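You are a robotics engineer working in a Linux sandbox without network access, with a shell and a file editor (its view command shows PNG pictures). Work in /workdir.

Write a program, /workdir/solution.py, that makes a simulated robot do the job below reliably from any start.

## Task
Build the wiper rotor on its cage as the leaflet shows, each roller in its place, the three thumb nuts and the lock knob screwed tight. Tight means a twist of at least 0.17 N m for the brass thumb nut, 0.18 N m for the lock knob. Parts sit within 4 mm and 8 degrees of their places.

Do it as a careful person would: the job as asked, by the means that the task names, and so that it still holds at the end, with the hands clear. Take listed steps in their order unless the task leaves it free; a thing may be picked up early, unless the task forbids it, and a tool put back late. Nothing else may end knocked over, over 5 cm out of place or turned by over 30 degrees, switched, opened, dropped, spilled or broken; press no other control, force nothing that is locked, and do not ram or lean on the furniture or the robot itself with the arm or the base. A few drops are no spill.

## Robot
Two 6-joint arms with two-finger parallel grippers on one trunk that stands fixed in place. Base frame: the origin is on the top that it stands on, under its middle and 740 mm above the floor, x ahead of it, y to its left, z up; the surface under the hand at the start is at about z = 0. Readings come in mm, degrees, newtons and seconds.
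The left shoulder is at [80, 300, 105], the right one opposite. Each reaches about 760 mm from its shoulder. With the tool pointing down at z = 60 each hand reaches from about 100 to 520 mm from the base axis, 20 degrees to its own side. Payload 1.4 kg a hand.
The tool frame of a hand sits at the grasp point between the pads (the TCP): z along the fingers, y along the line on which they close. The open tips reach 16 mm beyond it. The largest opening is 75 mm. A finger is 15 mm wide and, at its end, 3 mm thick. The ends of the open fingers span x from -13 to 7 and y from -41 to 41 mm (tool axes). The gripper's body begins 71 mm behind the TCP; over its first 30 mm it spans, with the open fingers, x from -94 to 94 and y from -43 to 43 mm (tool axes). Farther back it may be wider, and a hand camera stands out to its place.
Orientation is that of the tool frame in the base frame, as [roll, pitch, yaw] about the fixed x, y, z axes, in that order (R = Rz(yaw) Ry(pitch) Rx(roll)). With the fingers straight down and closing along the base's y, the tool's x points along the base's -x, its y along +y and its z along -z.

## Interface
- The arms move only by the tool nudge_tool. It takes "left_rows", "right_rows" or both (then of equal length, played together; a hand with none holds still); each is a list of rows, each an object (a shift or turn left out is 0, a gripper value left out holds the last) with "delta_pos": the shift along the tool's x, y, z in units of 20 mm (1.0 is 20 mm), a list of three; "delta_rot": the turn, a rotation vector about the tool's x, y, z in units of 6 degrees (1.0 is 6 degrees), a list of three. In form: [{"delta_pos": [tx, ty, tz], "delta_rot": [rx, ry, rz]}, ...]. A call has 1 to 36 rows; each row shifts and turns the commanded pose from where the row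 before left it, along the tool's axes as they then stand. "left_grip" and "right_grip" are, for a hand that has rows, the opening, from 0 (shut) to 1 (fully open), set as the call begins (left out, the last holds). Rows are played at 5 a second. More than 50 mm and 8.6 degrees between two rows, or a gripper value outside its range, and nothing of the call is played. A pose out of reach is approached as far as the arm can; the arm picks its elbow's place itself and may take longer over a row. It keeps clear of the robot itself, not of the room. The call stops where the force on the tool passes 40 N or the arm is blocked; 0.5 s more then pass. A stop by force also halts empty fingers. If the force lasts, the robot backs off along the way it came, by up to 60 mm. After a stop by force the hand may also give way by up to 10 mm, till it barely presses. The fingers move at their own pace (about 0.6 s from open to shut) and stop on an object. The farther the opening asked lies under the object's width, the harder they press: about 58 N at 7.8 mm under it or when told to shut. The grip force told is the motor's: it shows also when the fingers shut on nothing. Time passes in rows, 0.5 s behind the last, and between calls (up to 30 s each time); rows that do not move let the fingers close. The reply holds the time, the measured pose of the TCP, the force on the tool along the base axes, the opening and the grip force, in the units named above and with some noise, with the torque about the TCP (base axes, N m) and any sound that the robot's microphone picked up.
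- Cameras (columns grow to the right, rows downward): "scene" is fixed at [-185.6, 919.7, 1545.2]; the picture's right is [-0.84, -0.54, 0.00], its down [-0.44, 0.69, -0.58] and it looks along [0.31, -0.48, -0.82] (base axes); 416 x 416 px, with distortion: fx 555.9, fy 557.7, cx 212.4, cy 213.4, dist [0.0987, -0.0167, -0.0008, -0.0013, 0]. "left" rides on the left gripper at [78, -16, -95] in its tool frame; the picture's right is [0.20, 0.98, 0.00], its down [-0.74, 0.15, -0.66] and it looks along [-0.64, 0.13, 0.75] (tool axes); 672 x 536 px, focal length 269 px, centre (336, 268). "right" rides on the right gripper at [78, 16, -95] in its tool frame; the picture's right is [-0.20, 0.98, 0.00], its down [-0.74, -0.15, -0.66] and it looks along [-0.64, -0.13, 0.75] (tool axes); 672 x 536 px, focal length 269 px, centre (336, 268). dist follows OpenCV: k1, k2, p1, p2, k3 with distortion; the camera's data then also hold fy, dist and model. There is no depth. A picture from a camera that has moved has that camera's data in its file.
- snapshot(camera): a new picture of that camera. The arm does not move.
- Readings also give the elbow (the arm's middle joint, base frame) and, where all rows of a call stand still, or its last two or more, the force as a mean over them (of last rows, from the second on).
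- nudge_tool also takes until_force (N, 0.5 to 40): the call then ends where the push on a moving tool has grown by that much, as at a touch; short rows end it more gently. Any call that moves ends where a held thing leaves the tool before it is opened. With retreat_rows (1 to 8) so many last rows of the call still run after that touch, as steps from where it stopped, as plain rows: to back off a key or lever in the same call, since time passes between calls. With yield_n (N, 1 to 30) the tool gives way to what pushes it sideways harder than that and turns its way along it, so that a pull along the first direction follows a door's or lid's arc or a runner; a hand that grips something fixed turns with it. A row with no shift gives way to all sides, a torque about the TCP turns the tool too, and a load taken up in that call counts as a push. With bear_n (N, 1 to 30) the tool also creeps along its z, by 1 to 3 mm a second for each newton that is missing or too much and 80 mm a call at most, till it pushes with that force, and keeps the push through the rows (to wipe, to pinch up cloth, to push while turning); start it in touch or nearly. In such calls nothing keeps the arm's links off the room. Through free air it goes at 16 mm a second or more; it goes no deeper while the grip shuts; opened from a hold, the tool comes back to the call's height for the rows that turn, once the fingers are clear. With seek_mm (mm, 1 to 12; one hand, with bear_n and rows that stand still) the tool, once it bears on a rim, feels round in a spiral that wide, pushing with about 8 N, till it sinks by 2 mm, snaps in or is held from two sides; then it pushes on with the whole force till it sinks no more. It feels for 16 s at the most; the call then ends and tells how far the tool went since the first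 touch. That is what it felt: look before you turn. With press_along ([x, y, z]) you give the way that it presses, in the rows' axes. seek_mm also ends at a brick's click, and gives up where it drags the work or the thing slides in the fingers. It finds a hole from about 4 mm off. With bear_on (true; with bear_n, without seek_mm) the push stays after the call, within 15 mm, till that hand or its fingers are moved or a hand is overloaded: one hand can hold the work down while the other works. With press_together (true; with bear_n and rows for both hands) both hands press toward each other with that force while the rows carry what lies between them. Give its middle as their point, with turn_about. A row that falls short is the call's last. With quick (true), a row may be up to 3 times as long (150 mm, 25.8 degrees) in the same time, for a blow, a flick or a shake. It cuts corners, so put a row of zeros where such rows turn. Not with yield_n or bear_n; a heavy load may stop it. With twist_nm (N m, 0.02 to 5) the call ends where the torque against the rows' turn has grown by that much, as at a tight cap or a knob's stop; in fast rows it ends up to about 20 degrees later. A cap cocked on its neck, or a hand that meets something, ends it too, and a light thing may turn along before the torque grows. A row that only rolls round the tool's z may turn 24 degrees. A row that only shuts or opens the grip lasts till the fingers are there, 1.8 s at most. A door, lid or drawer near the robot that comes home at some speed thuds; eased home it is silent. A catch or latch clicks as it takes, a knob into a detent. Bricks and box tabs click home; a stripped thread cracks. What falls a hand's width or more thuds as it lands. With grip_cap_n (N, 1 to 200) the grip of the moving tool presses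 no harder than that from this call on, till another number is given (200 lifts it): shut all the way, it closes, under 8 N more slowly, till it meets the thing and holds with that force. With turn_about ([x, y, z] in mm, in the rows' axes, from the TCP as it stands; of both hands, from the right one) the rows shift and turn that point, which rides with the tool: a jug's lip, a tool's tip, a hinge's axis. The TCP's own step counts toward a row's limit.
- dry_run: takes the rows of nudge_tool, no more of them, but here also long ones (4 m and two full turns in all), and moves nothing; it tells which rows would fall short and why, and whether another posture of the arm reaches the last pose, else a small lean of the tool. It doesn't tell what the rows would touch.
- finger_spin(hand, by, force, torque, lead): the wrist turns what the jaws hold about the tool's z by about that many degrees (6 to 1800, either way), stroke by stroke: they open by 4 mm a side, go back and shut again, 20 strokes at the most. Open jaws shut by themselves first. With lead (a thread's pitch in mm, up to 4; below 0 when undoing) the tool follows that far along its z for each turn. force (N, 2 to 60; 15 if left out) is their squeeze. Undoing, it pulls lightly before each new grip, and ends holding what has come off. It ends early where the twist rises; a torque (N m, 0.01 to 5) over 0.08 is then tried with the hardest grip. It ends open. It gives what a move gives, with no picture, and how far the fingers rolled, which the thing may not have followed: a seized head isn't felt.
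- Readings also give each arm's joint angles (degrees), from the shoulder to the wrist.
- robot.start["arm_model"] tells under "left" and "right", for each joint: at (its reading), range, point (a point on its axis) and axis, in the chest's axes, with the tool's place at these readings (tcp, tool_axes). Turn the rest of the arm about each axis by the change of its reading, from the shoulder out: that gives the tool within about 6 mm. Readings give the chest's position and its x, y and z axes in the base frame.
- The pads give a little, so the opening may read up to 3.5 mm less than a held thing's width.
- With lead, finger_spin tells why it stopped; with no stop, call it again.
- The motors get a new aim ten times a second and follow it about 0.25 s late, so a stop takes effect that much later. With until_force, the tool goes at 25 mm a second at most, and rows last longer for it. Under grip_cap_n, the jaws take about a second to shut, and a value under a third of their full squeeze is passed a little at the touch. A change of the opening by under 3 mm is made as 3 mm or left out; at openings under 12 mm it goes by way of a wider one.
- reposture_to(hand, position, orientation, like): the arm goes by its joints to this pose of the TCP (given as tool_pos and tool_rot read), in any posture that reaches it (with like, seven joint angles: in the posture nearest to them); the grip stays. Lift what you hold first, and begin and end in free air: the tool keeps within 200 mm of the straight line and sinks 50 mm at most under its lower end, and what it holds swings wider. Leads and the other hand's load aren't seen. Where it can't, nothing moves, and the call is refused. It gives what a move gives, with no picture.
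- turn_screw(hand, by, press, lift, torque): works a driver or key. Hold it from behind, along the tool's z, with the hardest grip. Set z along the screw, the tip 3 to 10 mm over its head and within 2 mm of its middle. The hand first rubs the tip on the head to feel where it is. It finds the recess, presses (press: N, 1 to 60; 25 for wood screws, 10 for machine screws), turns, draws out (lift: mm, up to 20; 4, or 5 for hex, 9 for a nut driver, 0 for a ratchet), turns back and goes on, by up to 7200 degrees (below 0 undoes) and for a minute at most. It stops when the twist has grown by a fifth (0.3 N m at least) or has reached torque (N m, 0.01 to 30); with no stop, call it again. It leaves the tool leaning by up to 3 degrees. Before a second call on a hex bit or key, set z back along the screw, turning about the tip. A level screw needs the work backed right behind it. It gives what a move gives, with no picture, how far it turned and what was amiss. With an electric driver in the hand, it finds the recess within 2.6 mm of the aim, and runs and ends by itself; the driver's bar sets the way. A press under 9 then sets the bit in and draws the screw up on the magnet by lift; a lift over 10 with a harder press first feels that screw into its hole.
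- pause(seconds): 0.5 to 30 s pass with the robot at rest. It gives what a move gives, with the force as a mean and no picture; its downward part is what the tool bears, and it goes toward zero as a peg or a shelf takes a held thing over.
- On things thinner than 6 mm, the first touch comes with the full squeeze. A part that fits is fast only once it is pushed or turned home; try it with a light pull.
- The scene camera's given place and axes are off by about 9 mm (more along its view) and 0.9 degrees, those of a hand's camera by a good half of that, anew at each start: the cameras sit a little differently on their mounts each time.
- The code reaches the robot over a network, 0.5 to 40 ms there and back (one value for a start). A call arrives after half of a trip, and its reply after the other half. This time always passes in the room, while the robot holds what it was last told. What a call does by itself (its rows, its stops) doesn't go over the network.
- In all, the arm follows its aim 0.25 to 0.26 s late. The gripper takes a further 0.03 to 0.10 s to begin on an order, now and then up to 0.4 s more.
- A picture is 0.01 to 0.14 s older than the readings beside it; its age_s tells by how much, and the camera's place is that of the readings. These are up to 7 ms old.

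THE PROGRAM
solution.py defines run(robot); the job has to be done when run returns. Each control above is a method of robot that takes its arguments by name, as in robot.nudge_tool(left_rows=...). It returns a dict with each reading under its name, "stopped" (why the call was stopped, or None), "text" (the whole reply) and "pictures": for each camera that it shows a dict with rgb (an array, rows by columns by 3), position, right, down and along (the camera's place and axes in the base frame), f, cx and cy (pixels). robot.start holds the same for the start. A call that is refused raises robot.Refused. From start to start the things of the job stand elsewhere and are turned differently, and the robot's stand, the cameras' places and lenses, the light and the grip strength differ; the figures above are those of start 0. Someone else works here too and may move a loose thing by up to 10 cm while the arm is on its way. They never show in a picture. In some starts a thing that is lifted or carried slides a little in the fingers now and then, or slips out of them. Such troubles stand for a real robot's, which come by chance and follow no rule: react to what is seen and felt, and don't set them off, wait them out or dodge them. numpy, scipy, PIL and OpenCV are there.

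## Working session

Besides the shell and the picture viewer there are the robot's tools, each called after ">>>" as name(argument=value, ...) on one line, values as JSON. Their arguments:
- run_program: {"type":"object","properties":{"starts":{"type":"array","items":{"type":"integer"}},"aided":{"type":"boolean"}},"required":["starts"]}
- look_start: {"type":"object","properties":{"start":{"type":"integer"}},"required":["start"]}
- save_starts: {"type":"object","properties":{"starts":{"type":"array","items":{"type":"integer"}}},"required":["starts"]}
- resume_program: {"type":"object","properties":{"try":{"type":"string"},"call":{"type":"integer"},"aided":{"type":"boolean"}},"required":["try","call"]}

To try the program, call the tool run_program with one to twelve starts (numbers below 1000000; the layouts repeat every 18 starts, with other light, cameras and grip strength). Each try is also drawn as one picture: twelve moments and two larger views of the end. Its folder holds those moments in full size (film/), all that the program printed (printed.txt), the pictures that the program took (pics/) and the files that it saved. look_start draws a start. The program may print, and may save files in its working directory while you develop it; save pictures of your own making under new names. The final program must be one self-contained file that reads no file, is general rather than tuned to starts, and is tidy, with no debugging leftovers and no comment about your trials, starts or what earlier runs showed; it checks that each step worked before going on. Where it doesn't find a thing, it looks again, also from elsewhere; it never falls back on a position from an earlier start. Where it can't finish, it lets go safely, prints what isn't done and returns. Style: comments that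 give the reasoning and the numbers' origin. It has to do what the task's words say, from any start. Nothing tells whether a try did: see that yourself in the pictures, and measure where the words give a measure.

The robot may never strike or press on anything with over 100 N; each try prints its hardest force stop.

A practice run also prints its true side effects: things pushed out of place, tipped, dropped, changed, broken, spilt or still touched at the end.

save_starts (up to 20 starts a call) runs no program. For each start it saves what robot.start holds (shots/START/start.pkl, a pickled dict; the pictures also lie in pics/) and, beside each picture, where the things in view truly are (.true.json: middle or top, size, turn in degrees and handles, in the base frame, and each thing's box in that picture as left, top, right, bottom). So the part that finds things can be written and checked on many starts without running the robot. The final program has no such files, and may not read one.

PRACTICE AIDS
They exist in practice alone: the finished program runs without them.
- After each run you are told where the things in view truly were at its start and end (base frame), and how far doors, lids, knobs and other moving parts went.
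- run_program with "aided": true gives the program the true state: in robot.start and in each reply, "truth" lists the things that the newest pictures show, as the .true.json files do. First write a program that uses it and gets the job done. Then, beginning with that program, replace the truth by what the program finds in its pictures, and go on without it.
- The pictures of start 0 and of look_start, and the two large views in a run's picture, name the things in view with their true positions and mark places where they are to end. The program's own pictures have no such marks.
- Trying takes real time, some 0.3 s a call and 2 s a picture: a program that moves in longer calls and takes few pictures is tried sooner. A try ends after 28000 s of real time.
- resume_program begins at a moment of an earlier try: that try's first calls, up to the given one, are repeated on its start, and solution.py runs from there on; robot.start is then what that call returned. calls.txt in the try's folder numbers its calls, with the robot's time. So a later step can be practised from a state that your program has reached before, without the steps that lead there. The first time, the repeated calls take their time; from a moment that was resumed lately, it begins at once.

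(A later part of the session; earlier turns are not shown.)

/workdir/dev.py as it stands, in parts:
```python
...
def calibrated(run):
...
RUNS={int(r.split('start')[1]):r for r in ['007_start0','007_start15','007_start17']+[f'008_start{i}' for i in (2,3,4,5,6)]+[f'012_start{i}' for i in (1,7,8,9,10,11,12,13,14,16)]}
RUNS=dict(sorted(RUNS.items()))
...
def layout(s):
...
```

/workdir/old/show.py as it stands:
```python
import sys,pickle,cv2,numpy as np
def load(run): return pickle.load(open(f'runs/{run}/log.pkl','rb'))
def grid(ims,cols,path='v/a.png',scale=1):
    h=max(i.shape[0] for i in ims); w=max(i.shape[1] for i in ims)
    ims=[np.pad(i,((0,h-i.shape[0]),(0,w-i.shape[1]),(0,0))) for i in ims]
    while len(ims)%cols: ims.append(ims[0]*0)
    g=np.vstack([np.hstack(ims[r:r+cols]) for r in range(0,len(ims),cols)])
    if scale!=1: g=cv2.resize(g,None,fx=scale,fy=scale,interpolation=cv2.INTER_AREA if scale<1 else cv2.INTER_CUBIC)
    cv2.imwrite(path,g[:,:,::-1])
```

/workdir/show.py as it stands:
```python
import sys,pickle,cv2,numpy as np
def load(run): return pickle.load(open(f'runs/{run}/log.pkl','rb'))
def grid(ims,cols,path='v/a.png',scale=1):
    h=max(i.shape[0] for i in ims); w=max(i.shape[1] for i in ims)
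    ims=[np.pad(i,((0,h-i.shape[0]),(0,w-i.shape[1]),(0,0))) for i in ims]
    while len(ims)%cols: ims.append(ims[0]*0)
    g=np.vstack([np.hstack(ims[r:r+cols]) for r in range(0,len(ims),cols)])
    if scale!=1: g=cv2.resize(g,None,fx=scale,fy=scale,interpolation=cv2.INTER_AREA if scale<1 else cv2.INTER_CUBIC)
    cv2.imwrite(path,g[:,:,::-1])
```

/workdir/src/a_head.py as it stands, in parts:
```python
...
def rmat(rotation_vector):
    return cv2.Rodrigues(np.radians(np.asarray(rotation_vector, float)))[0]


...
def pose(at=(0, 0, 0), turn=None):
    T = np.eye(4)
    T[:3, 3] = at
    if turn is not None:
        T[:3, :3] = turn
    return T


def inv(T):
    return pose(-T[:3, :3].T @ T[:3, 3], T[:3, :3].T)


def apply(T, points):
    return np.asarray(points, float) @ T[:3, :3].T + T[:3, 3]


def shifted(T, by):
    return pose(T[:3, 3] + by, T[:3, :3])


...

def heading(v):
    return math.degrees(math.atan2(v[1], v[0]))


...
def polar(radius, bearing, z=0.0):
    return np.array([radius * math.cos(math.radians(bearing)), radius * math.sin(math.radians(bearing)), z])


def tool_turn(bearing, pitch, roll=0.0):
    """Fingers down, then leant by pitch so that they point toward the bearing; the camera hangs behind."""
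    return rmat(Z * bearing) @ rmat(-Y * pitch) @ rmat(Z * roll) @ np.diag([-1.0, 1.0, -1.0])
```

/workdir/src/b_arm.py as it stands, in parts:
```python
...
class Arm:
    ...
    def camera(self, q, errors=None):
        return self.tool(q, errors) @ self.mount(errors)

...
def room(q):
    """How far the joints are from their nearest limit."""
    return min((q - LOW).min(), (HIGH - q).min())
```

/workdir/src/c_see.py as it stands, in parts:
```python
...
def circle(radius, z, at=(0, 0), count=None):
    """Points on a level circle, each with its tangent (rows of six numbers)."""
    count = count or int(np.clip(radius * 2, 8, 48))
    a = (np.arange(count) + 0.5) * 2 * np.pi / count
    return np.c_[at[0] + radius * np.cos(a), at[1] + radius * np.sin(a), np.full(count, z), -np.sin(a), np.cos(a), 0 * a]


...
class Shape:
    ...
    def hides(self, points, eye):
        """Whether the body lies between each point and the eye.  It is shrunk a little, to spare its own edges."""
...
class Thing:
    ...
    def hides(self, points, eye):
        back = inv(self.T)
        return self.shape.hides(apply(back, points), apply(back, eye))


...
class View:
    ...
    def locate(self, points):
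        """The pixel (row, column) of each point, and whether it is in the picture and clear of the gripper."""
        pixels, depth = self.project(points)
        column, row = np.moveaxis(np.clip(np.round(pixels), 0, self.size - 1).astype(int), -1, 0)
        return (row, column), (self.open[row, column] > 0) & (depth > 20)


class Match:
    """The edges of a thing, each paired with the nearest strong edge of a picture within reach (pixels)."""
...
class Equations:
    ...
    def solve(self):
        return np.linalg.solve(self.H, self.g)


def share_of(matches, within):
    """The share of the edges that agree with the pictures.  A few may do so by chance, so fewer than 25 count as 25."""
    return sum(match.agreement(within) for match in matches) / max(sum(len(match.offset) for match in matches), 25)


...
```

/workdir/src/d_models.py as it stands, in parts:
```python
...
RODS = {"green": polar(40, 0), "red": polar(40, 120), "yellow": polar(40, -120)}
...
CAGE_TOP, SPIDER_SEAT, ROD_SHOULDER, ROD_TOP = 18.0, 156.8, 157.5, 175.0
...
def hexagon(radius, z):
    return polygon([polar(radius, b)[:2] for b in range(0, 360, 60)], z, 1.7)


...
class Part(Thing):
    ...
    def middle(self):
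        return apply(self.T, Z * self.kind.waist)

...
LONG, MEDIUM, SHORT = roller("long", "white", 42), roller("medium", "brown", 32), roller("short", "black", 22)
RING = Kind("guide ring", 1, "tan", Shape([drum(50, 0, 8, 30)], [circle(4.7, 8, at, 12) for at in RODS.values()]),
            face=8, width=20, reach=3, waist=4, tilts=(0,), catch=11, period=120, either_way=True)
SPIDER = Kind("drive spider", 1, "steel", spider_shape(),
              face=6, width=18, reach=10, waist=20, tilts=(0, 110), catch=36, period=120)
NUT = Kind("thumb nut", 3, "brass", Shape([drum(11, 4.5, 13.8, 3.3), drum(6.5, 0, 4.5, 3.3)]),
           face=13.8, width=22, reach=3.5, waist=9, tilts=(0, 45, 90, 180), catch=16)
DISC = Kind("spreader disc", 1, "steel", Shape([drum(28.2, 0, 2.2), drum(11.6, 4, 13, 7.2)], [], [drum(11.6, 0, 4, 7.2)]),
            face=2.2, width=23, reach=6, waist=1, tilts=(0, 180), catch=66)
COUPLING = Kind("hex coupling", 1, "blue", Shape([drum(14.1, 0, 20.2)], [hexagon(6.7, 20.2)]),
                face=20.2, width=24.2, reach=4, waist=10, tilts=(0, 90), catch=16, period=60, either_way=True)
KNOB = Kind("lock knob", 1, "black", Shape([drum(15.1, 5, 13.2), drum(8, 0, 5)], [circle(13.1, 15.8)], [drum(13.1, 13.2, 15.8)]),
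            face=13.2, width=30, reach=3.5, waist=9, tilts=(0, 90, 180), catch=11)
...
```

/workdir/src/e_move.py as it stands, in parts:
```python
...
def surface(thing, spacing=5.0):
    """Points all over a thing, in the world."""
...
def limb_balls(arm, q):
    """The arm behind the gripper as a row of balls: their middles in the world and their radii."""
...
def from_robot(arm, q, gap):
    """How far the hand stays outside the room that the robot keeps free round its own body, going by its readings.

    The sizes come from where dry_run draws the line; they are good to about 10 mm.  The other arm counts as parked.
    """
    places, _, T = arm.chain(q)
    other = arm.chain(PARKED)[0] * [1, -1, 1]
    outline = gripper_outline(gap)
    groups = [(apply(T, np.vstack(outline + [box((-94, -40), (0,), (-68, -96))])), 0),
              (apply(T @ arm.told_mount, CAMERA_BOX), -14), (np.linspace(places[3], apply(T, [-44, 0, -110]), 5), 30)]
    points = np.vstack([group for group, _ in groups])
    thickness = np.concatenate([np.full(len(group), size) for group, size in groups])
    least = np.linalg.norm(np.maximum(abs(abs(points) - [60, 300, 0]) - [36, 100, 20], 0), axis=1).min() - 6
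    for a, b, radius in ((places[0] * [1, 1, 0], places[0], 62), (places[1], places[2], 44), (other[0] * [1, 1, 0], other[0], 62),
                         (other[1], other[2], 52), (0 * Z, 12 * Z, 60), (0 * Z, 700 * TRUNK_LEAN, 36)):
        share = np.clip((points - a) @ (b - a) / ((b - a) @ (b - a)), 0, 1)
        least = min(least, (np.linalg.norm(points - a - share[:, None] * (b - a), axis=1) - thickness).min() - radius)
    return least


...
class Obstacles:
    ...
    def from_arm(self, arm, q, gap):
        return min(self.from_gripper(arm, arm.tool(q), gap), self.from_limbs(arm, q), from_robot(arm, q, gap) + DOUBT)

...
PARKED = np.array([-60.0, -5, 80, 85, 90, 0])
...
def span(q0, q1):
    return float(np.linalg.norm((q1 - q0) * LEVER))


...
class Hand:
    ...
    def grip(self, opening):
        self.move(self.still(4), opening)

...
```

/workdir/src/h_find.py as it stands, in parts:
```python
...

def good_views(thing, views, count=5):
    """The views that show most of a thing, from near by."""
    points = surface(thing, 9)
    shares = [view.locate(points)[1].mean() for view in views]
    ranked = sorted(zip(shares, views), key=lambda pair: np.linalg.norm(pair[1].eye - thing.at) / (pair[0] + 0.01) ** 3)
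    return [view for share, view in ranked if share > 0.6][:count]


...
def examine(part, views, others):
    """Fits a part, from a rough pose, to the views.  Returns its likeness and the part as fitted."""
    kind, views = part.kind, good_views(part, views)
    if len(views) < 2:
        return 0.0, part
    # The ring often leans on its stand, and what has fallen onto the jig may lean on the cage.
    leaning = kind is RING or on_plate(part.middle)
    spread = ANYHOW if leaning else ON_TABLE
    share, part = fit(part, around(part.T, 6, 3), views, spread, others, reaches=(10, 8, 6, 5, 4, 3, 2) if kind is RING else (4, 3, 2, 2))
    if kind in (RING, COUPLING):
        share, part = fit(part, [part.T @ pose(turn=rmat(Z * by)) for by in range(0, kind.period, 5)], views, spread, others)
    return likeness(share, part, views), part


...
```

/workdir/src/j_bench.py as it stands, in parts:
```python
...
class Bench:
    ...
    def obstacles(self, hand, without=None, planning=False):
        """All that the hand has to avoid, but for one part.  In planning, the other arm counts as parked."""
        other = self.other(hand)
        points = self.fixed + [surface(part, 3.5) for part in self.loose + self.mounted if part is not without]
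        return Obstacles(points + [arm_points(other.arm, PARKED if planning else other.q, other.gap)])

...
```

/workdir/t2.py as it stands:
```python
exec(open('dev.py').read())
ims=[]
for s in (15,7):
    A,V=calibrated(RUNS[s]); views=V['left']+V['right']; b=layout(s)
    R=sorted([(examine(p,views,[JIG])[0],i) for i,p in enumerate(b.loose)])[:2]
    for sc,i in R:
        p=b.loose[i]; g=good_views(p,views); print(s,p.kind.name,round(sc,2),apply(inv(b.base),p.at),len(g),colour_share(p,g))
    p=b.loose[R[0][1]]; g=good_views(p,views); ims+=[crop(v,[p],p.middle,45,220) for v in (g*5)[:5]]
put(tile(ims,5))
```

View /workdir/v/a.png

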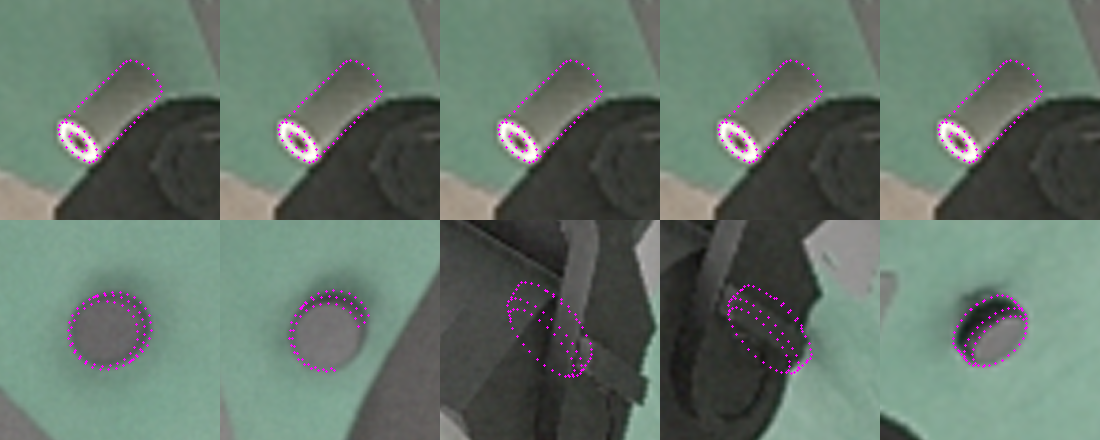

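```bash
cd /workdir && export OMP_NUM_THREADS=1 && python3 - <<'E'
def sub(f,a,b,cnt=1):
    s=open(f).read(); assert a in s,(f,a); open(f,'w').write(s.replace(a,b) if cnt==0 else s.replace(a,b,cnt))
sub('src/h_find.py','''def good_views(thing, views, count=5):
    """The views that show most of a thing, from near by."""
    points = surface(thing, 9)
    shares = [view.locate(points)[1].mean() for view in views]
''','''def behind_arm(view, point):
    """Whether the foot or the upper arm of the camera's own arm hides a point."""
    middles, radii = (values[:16] for values in limb_balls(view.arm, view.q))
    return (from_line(middles, view.eye, point) < radii - 8).any()


def good_views(thing, views, count=5):
    """The views that show most of a thing, from near by."""
    points = surface(thing, 9)
    shares = [view.locate(points)[1].mean() * (not behind_arm(view, thing.at)) for view in views]
''')
sub('src/h_find.py','''    if len(views) < 2:
        return 0.0, part''','''    # One picture may take a part that lies for one that stands, or the other way round.
    if len(views) < (1 if part.upright else 2):
        return 0.0, part''')
sub('src/a_head.py','''def heading(v):''','''def from_line(points, a, b):
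    """How far each point is from the straight piece between a and b."""
    share = np.clip((points - a) @ (b - a) / ((b - a) @ (b - a)), 0, 1)
    return np.linalg.norm(points - a - share[:, None] * (b - a), axis=1)


def heading(v):''')
sub('src/e_move.py','''        share = np.clip((points - a) @ (b - a) / ((b - a) @ (b - a)), 0, 1)
        least = min(least, (np.linalg.norm(points - a - share[:, None] * (b - a), axis=1) - thickness).min() - radius)
''','''        least = min(least, (from_line(points, a, b) - thickness).min() - radius)
''')
E
python3 t2.py; cat > t3.py <<'E'
exec(open('dev.py').read())
# how the robot's limbs are numbered
A=layout(0).hands[0].arm; m,r=limb_balls(A,PARKED); print(r[:24])
for s in range(18):
    b=layout(s); P=[apply(inv(b.base),p.at) for p in b.loose]
    d=[min(np.hypot(p[0]-60,abs(p[1])-300),999) for p in P]; i=np.argsort(d)[:2]
    print(s,[(b.loose[k].kind.name,P[k][:2].round().tolist(),round(d[k])) for k in i], 'jig',inv(b.base)[:2,3].round(), 'far',round(max(d)))
E
python3 t3.py
```

```text
15 drive spider 0.84 [ 371.32 -134.31    0.  ] 5 1.0
15 medium roller 0.85 [264.77 329.46   0.  ] 5 1.0
7 lock knob 0.6 [  59.9  -452.23    0.  ] 5 0.8870056497175142
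7 short roller 0.78 [ 237.45 -222.58    0.  ] 5 1.0
[50 50 50 50 50 45 45 45 45 45 45 45 45 45 45 45 45 45 45 45 45 45 45 45]
0 [('thumb nut', [135.0, -309.0], 76), ('medium roller', [129.0, 190.0], 130)] jig [366. -76.] far 508
1 [('medium roller', [158.0, 389.0], 132), ('lock knob', [175.0, -152.0], 188)] jig [372.  27.] far 492
2 [('short roller', [190.0, 217.0], 154), ('medium roller', [188.0, -199.0], 163)] jig [ 379. -168.] far 525
3 [('thumb nut', [200.0, -255.0], 146), ('short roller', [228.0, 262.0], 172)] jig [384.  19.] far 556
4 [('drive spider', [236.0, -373.0], 190), ('hex coupling', [212.0, -147.0], 216)] jig [377. -71.] far 548
5 [('medium roller', [204.0, 311.0], 145), ('hex coupling', [120.0, 154.0], 157)] jig [383. 114.] far 461
6 [('long roller', [163.0, 257.0], 112), ('thumb nut', [215.0, -387.0], 178)] jig [383. -56.] far 507
7 [('short roller', [151.0, 263.0], 99), ('drive spider', [181.0, -311.0], 122)] jig [ 320. -123.] far 466
8 [('medium roller', [15.0, 198.0], 111), ('medium roller', [182.0, 271.0], 126)] jig [330.  23.] far 569
9 [('short roller', [229.0, 356.0], 178), ('medium roller', [78.0, 117.0], 184)] jig [384. -63.] far 499
10 [('thumb nut', [163.0, -187.0], 153), ('short roller', [216.0, 253.0], 163)] jig [ 364. -123.] far 493
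11 [('lock knob', [100.0, -400.0], 108), ('medium roller', [237.0, 242.0], 187)] jig [ 374. -180.] far 492
12 [('lock knob', [141.0, -332.0], 87), ('spreader disc', [-1.0, -210.0], 108)] jig [ 333. -126.] far 483
13 [('spreader disc', [165.0, -331.0], 109), ('short roller', [161.0, -193.0], 147)] jig [ 374. -167.] far 554
14 [('thumb nut', [143.0, -321.0], 86), ('thumb nut', [137.0, -197.0], 129)] jig [372. -17.] far 537
15 [('hex coupling', [173.0, 252.0], 123), ('long roller', [11.0, 447.0], 154)] jig [363. 236.] far 520
16 [('medium roller', [124.0, 243.0], 86), ('thumb nut', [175.0, -211.0], 146)] jig [320. -69.] far 477
17 [('thumb nut', [161.0, -275.0], 104), ('spreader disc', [109.0, -453.0], 160)] jig [ 372. -270.] far 544
```

```bash
cd /workdir && export OMP_NUM_THREADS=1 && cat > t2.py <<'E'
exec(open('dev.py').read())
s=7
A,V=calibrated(RUNS[s]); views=V['left']+V['right']; b=layout(s); p=[p for p in b.loose if p.kind is KNOB][0]
for v in good_views(p,views,8):
    m,r=limb_balls(v.arm,v.q); d=from_line(m,v.eye,p.at)-r
    print(v.arm.side,round(np.linalg.norm(v.eye-p.at)),v.q.round(),d.argmin(),round(d.min()),d[:30].min().round(),share_of([Match(v,p,2)],1))
E
python3 t2.py
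```

```text
-1 446 [-125.   -3.   82.   86.   50.   90.] 53 16 103.0 0.8204828898111979
-1 455 [-97.  -3.  81.  86.  50.  90.] 53 16 99.0 0.8103448275862069
1 596 [ 60. -10.  91.  50.  77.  17.] 53 6 111.0 0.3697729612651624
1 656 [43.  2. 77. 70. 61. -0.] 53 6 102.0 0.3800166736949574
1 660 [ 57.  23.  49.  68.  84. -97.] 53 7 113.0 0.881578947368421
```

```bash
cd /workdir && export OMP_NUM_THREADS=1 && python3 - <<'E'
def sub(f,a,b,cnt=1):
    s=open(f).read(); assert a in s,(f,a); open(f,'w').write(s.replace(a,b) if cnt==0 else s.replace(a,b,cnt))
s=open('src/h_find.py').read()
i=s.index('def behind_arm'); j=s.index('    ranked = sorted(zip(shares')
s=s[:i]+'''def behind_arm(view, arm, point):
    """Whether an arm hides a point: the camera's own up to the elbow, or the other one, which is parked."""
    own = arm is view.arm
    middles, radii = limb_balls(arm, view.q if own else PARKED)
    return (from_line(middles, view.eye, point) < radii - 8)[:16 if own else None].any()


def good_views(thing, views, count=5):
    """The views that show most of a thing, from near by."""
    points, arms = surface(thing, 9), {view.arm for view in views}
    shares = [view.locate(points)[1].mean() * (not any(behind_arm(view, arm, thing.at) for arm in arms)) for view in views]
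'''+s[j:]
open('src/h_find.py','w').write(s)
E
python3 t2.py
cat > src/i_plan.py <<'E'
# ---------------------------------------------------------------- the steps, and the ways to do them


class Step:
    """A part's place ("seat"), and the heights of the tip and of the ledges on which it may catch on its way there."""

    def __init__(self, kind, where, seat, ledges):
        self.kind, self.seat, self.entry = kind, seat, ledges[0]
        self.name = f"the {kind.name} {where}"
        self.bottom = seat[2, 3]
        self.ledges = [z for z in ledges if z > self.bottom + 3]
        # A nut or knob drops over the plain lead-in of its stud and then rests on the thread.
        self.threaded = kind in (NUT, KNOB)
        self.rest = self.entry - LEAD_IN if self.threaded else self.bottom

    def at_height(self, z, turn=0.0):
        return shifted(self.seat, Z * (z - self.bottom)) @ pose(turn=rmat(Z * turn))


LEAD_IN = 5.5
# The leaflet's pictures 2, 3, 5 and 6: each rod's rollers from the bottom up.  The ring (picture 4) lies halfway.
ROLLERS = {"red": (LONG, SHORT, MEDIUM, MEDIUM), "green": (MEDIUM, MEDIUM, SHORT, LONG), "yellow": (SHORT, LONG, LONG, SHORT)}


def leaflet_steps():
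    """The leaflet's pictures 2 to 11."""
    steps, tops, rod = [], dict.fromkeys(RODS, CAGE_TOP), (ROD_TOP, ROD_SHOULDER)
    for layer in range(4):
        if layer == 2:
            steps.append(Step(RING, "on the rods", pose(Z * tops["red"]), rod))
            tops = {name: z + RING.height for name, z in tops.items()}
        for name, kinds in ROLLERS.items():
            steps.append(Step(kinds[layer], f"in layer {layer + 1} of the {name} rod", pose(RODS[name] + Z * tops[name]), rod))
            tops[name] += kinds[layer].height
    steps.append(Step(SPIDER, "on the rods", pose(Z * SPIDER_SEAT), (ROD_TOP,)))
    steps += [Step(NUT, f"on the {name} rod", pose(at + Z * (SPIDER_SEAT + 6)), (ROD_TOP,)) for name, at in RODS.items()]
    shaft = SPIDER_SEAT + np.array([SPIDER.height, 60.5, 41.6])
    return steps + [Step(kind, "on the shaft", pose(Z * (SPIDER_SEAT + z)), shaft) for kind, z in ((DISC, 28.2), (COUPLING, 41.6), (KNOB, 61.8))]


# The last 16 mm of a finger's pad, a wedge, in the tool frame.
PAD = np.array([[x, 0, z] for z in range(17) for x in range(-20, 8) if x >= -4 - 0.93 * (16 - z)], float)


def grip_at(at, turn):
    """The tool's pose in which the pads' lowest corner is as high as a point, and their lowest 9 mm centre on it."""
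    pad = PAD @ turn.T
    lowest = pad[:, 2].min()
    return pose(at - np.r_[pad[pad[:, 2] < lowest + 9, :2].mean(axis=0), lowest], turn)


def grips_on(part, pitch):
    """The poses of the tool, in a part's frame, in which it can take that part with the fingers leant by pitch."""
    kind = part.kind
    if part.upright:
        if kind is RING:
            # Across its wall, between two holes, so that the fingers go down between the rods.
            spots = [(polar(40, b + aside), b + aside + way) for b in (60, 180, 300) for aside in (0, -18, 18) for way in (90, -90)]
        else:
            # The coupling is drawn round but is 24 mm across one way and 28 the other, in step with its hexagon.
            spots = [(np.zeros(3), b) for b in range(0, 360, 60 if kind is COUPLING else 15)]
        return [grip_at(at + Z * kind.reach, tool_turn(bearing, pitch)) for at, bearing in spots]
    # What has fallen over is taken across its axis, with the pads reaching 6 mm below it.
    bearings = range(0, 360, 15) if part.tilt > 160 else heading(part.T[:3, 2]) + np.array([0, 180])
    at = part.middle - Z * min(6, part.middle[2] - part.heights()[0] - 2.5)
    return [inv(part.T) @ grip_at(at, tool_turn(bearing, pitch)) for bearing in bearings]


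def from_above(kind, grip):
    """A grip on a part that may go on either way up, counted from the end that is to be its top."""
    return pose(Z * kind.height, rmat(X * 180)) @ grip if kind.either_way and grip[2, 2] > 0 else grip


def width_of(part):
    """How wide a part is where the fingers take it."""
    return part.kind.width if part.upright or part.kind is SPIDER else 2 * part.kind.radius


def opening_for(part):
    return width_of(part) + 13


def release_for(kind):
    return kind.width + 7


def hover_for(part):
    """How far above its grip the hand waits and looks: with the fingertips clear of the part's top."""
    low, high = part.heights()
    return max(35, high - low - part.kind.reach + 12)


def comfort(q):
    """Less near a joint's limit, with a straight elbow or with a wrist that is bent far aside."""
    return min(room(q), 10) / 2 - max(55 - q[2], 0) / 4 - abs(q[4] - 90) / 12


def rate_column(hand, T, heights, gap, obstacles, least=3.0):
    """How good it is to move the tool straight up and down through these heights above T; None if it can't be done."""
    postures = []
    for height in heights:
        postures.append(hand.arm.solve(shifted(T, Z * height)))
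        if postures[-1] is None or any(span(postures[-1], q) < 50 for q in hand.refused):
            return None
    clear = 20.0
    for q in postures:
        clear = min(clear, obstacles.from_arm(hand.arm, q, gap))
        if clear < least:
            return None
    return min(map(comfort, postures)) - 40 / clear


def rate_on_table(hand, part, grip, obstacles):
    """How good a grip is for taking a part from the table or setting it down there."""
    rise = hover_for(part)
    return rate_column(hand, part.T @ grip, (0, rise / 2, rise), opening_for(part), obstacles)


def pick_options(hand, part, pitch, obstacles):
    """The grips with which a hand can take a part, each with its rating."""
    rated = [(rate_on_table(hand, part, grip, obstacles), grip) for grip in grips_on(part, pitch)]
    return [(rating, grip) for rating, grip in rated if rating is not None]


ABOVE = 20.0  # a part comes in so far above the tip that it has to go over


def lowest_height(hand, grip, step, turn, obstacles):
    """How far down its rod the hand can take a part before the gripper or the arm comes near anything."""
    lowest = step.entry
    for z in np.linspace(step.entry, step.rest, int((step.entry - step.rest) / 7) + 2):
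        q = hand.arm.solve(step.at_height(z, turn) @ grip)
        if q is None or obstacles.from_arm(hand.arm, q, release_for(step.kind)) < 3:
            break
        lowest = z
    return lowest


def place_option(hand, grip, step, obstacles, rotor):
    """The best turn of the part for this step, with its rating, or None.

    The less it has to slide by itself the better, and the rotor should not hide the tip from the camera.
    """
    heights = (ABOVE, 0, max(step.rest, step.ledges[-1] - 10) - step.entry)
    rated = [(rate_column(hand, step.at_height(step.entry, turn) @ grip, heights, release_for(step.kind), obstacles), turn)
             for turn in range(0, 360, step.kind.period or 15)]

    def drawback(turn):
        eye = (step.at_height(step.entry + ABOVE, turn) @ grip @ hand.arm.told_mount)[:3, 3]
        tip = apply(step.at_height(step.entry), circle(4, 1)[:, :3])
        hidden = np.any([part.hides(tip, eye) for part in rotor], axis=0).mean() if rotor else 0
        return (lowest_height(hand, grip, step, turn, obstacles) - step.rest) / 15 + 6 * hidden

    best = sorted(pair for pair in rated if pair[0] is not None)[-7:]
    return max([(rating - drawback(turn), turn) for rating, turn in best], default=None)


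def looking_postures(arm, target):
    """Postures in which the camera looks down at a point from 20 or 30 cm, with the fingers out of the way."""
    for bearing in range(-180, 180, 15):
        for distance, elevation, pitch in ((190, 30, 38), (200, 45, 22), (260, 50, 20), (280, 35, 35), (330, 65, 5)):
            eye = target - distance * polar(math.cos(math.radians(elevation)), bearing, -math.sin(math.radians(elevation)))
            turn = tool_turn(bearing, pitch)
            q = arm.solve(pose(eye - turn @ arm.told_mount[:3, 3], turn), 4)
            if q is not None:
                yield q


E
```

```text
-1 446 [-125.   -3.   82.   86.   50.   90.] 53 16 103.0 0.8204828898111979
-1 455 [-97.  -3.  81.  86.  50.  90.] 53 16 99.0 0.8103448275862069
1 660 [ 57.  23.  49.  68.  84. -97.] 53 7 113.0 0.881578947368421
```

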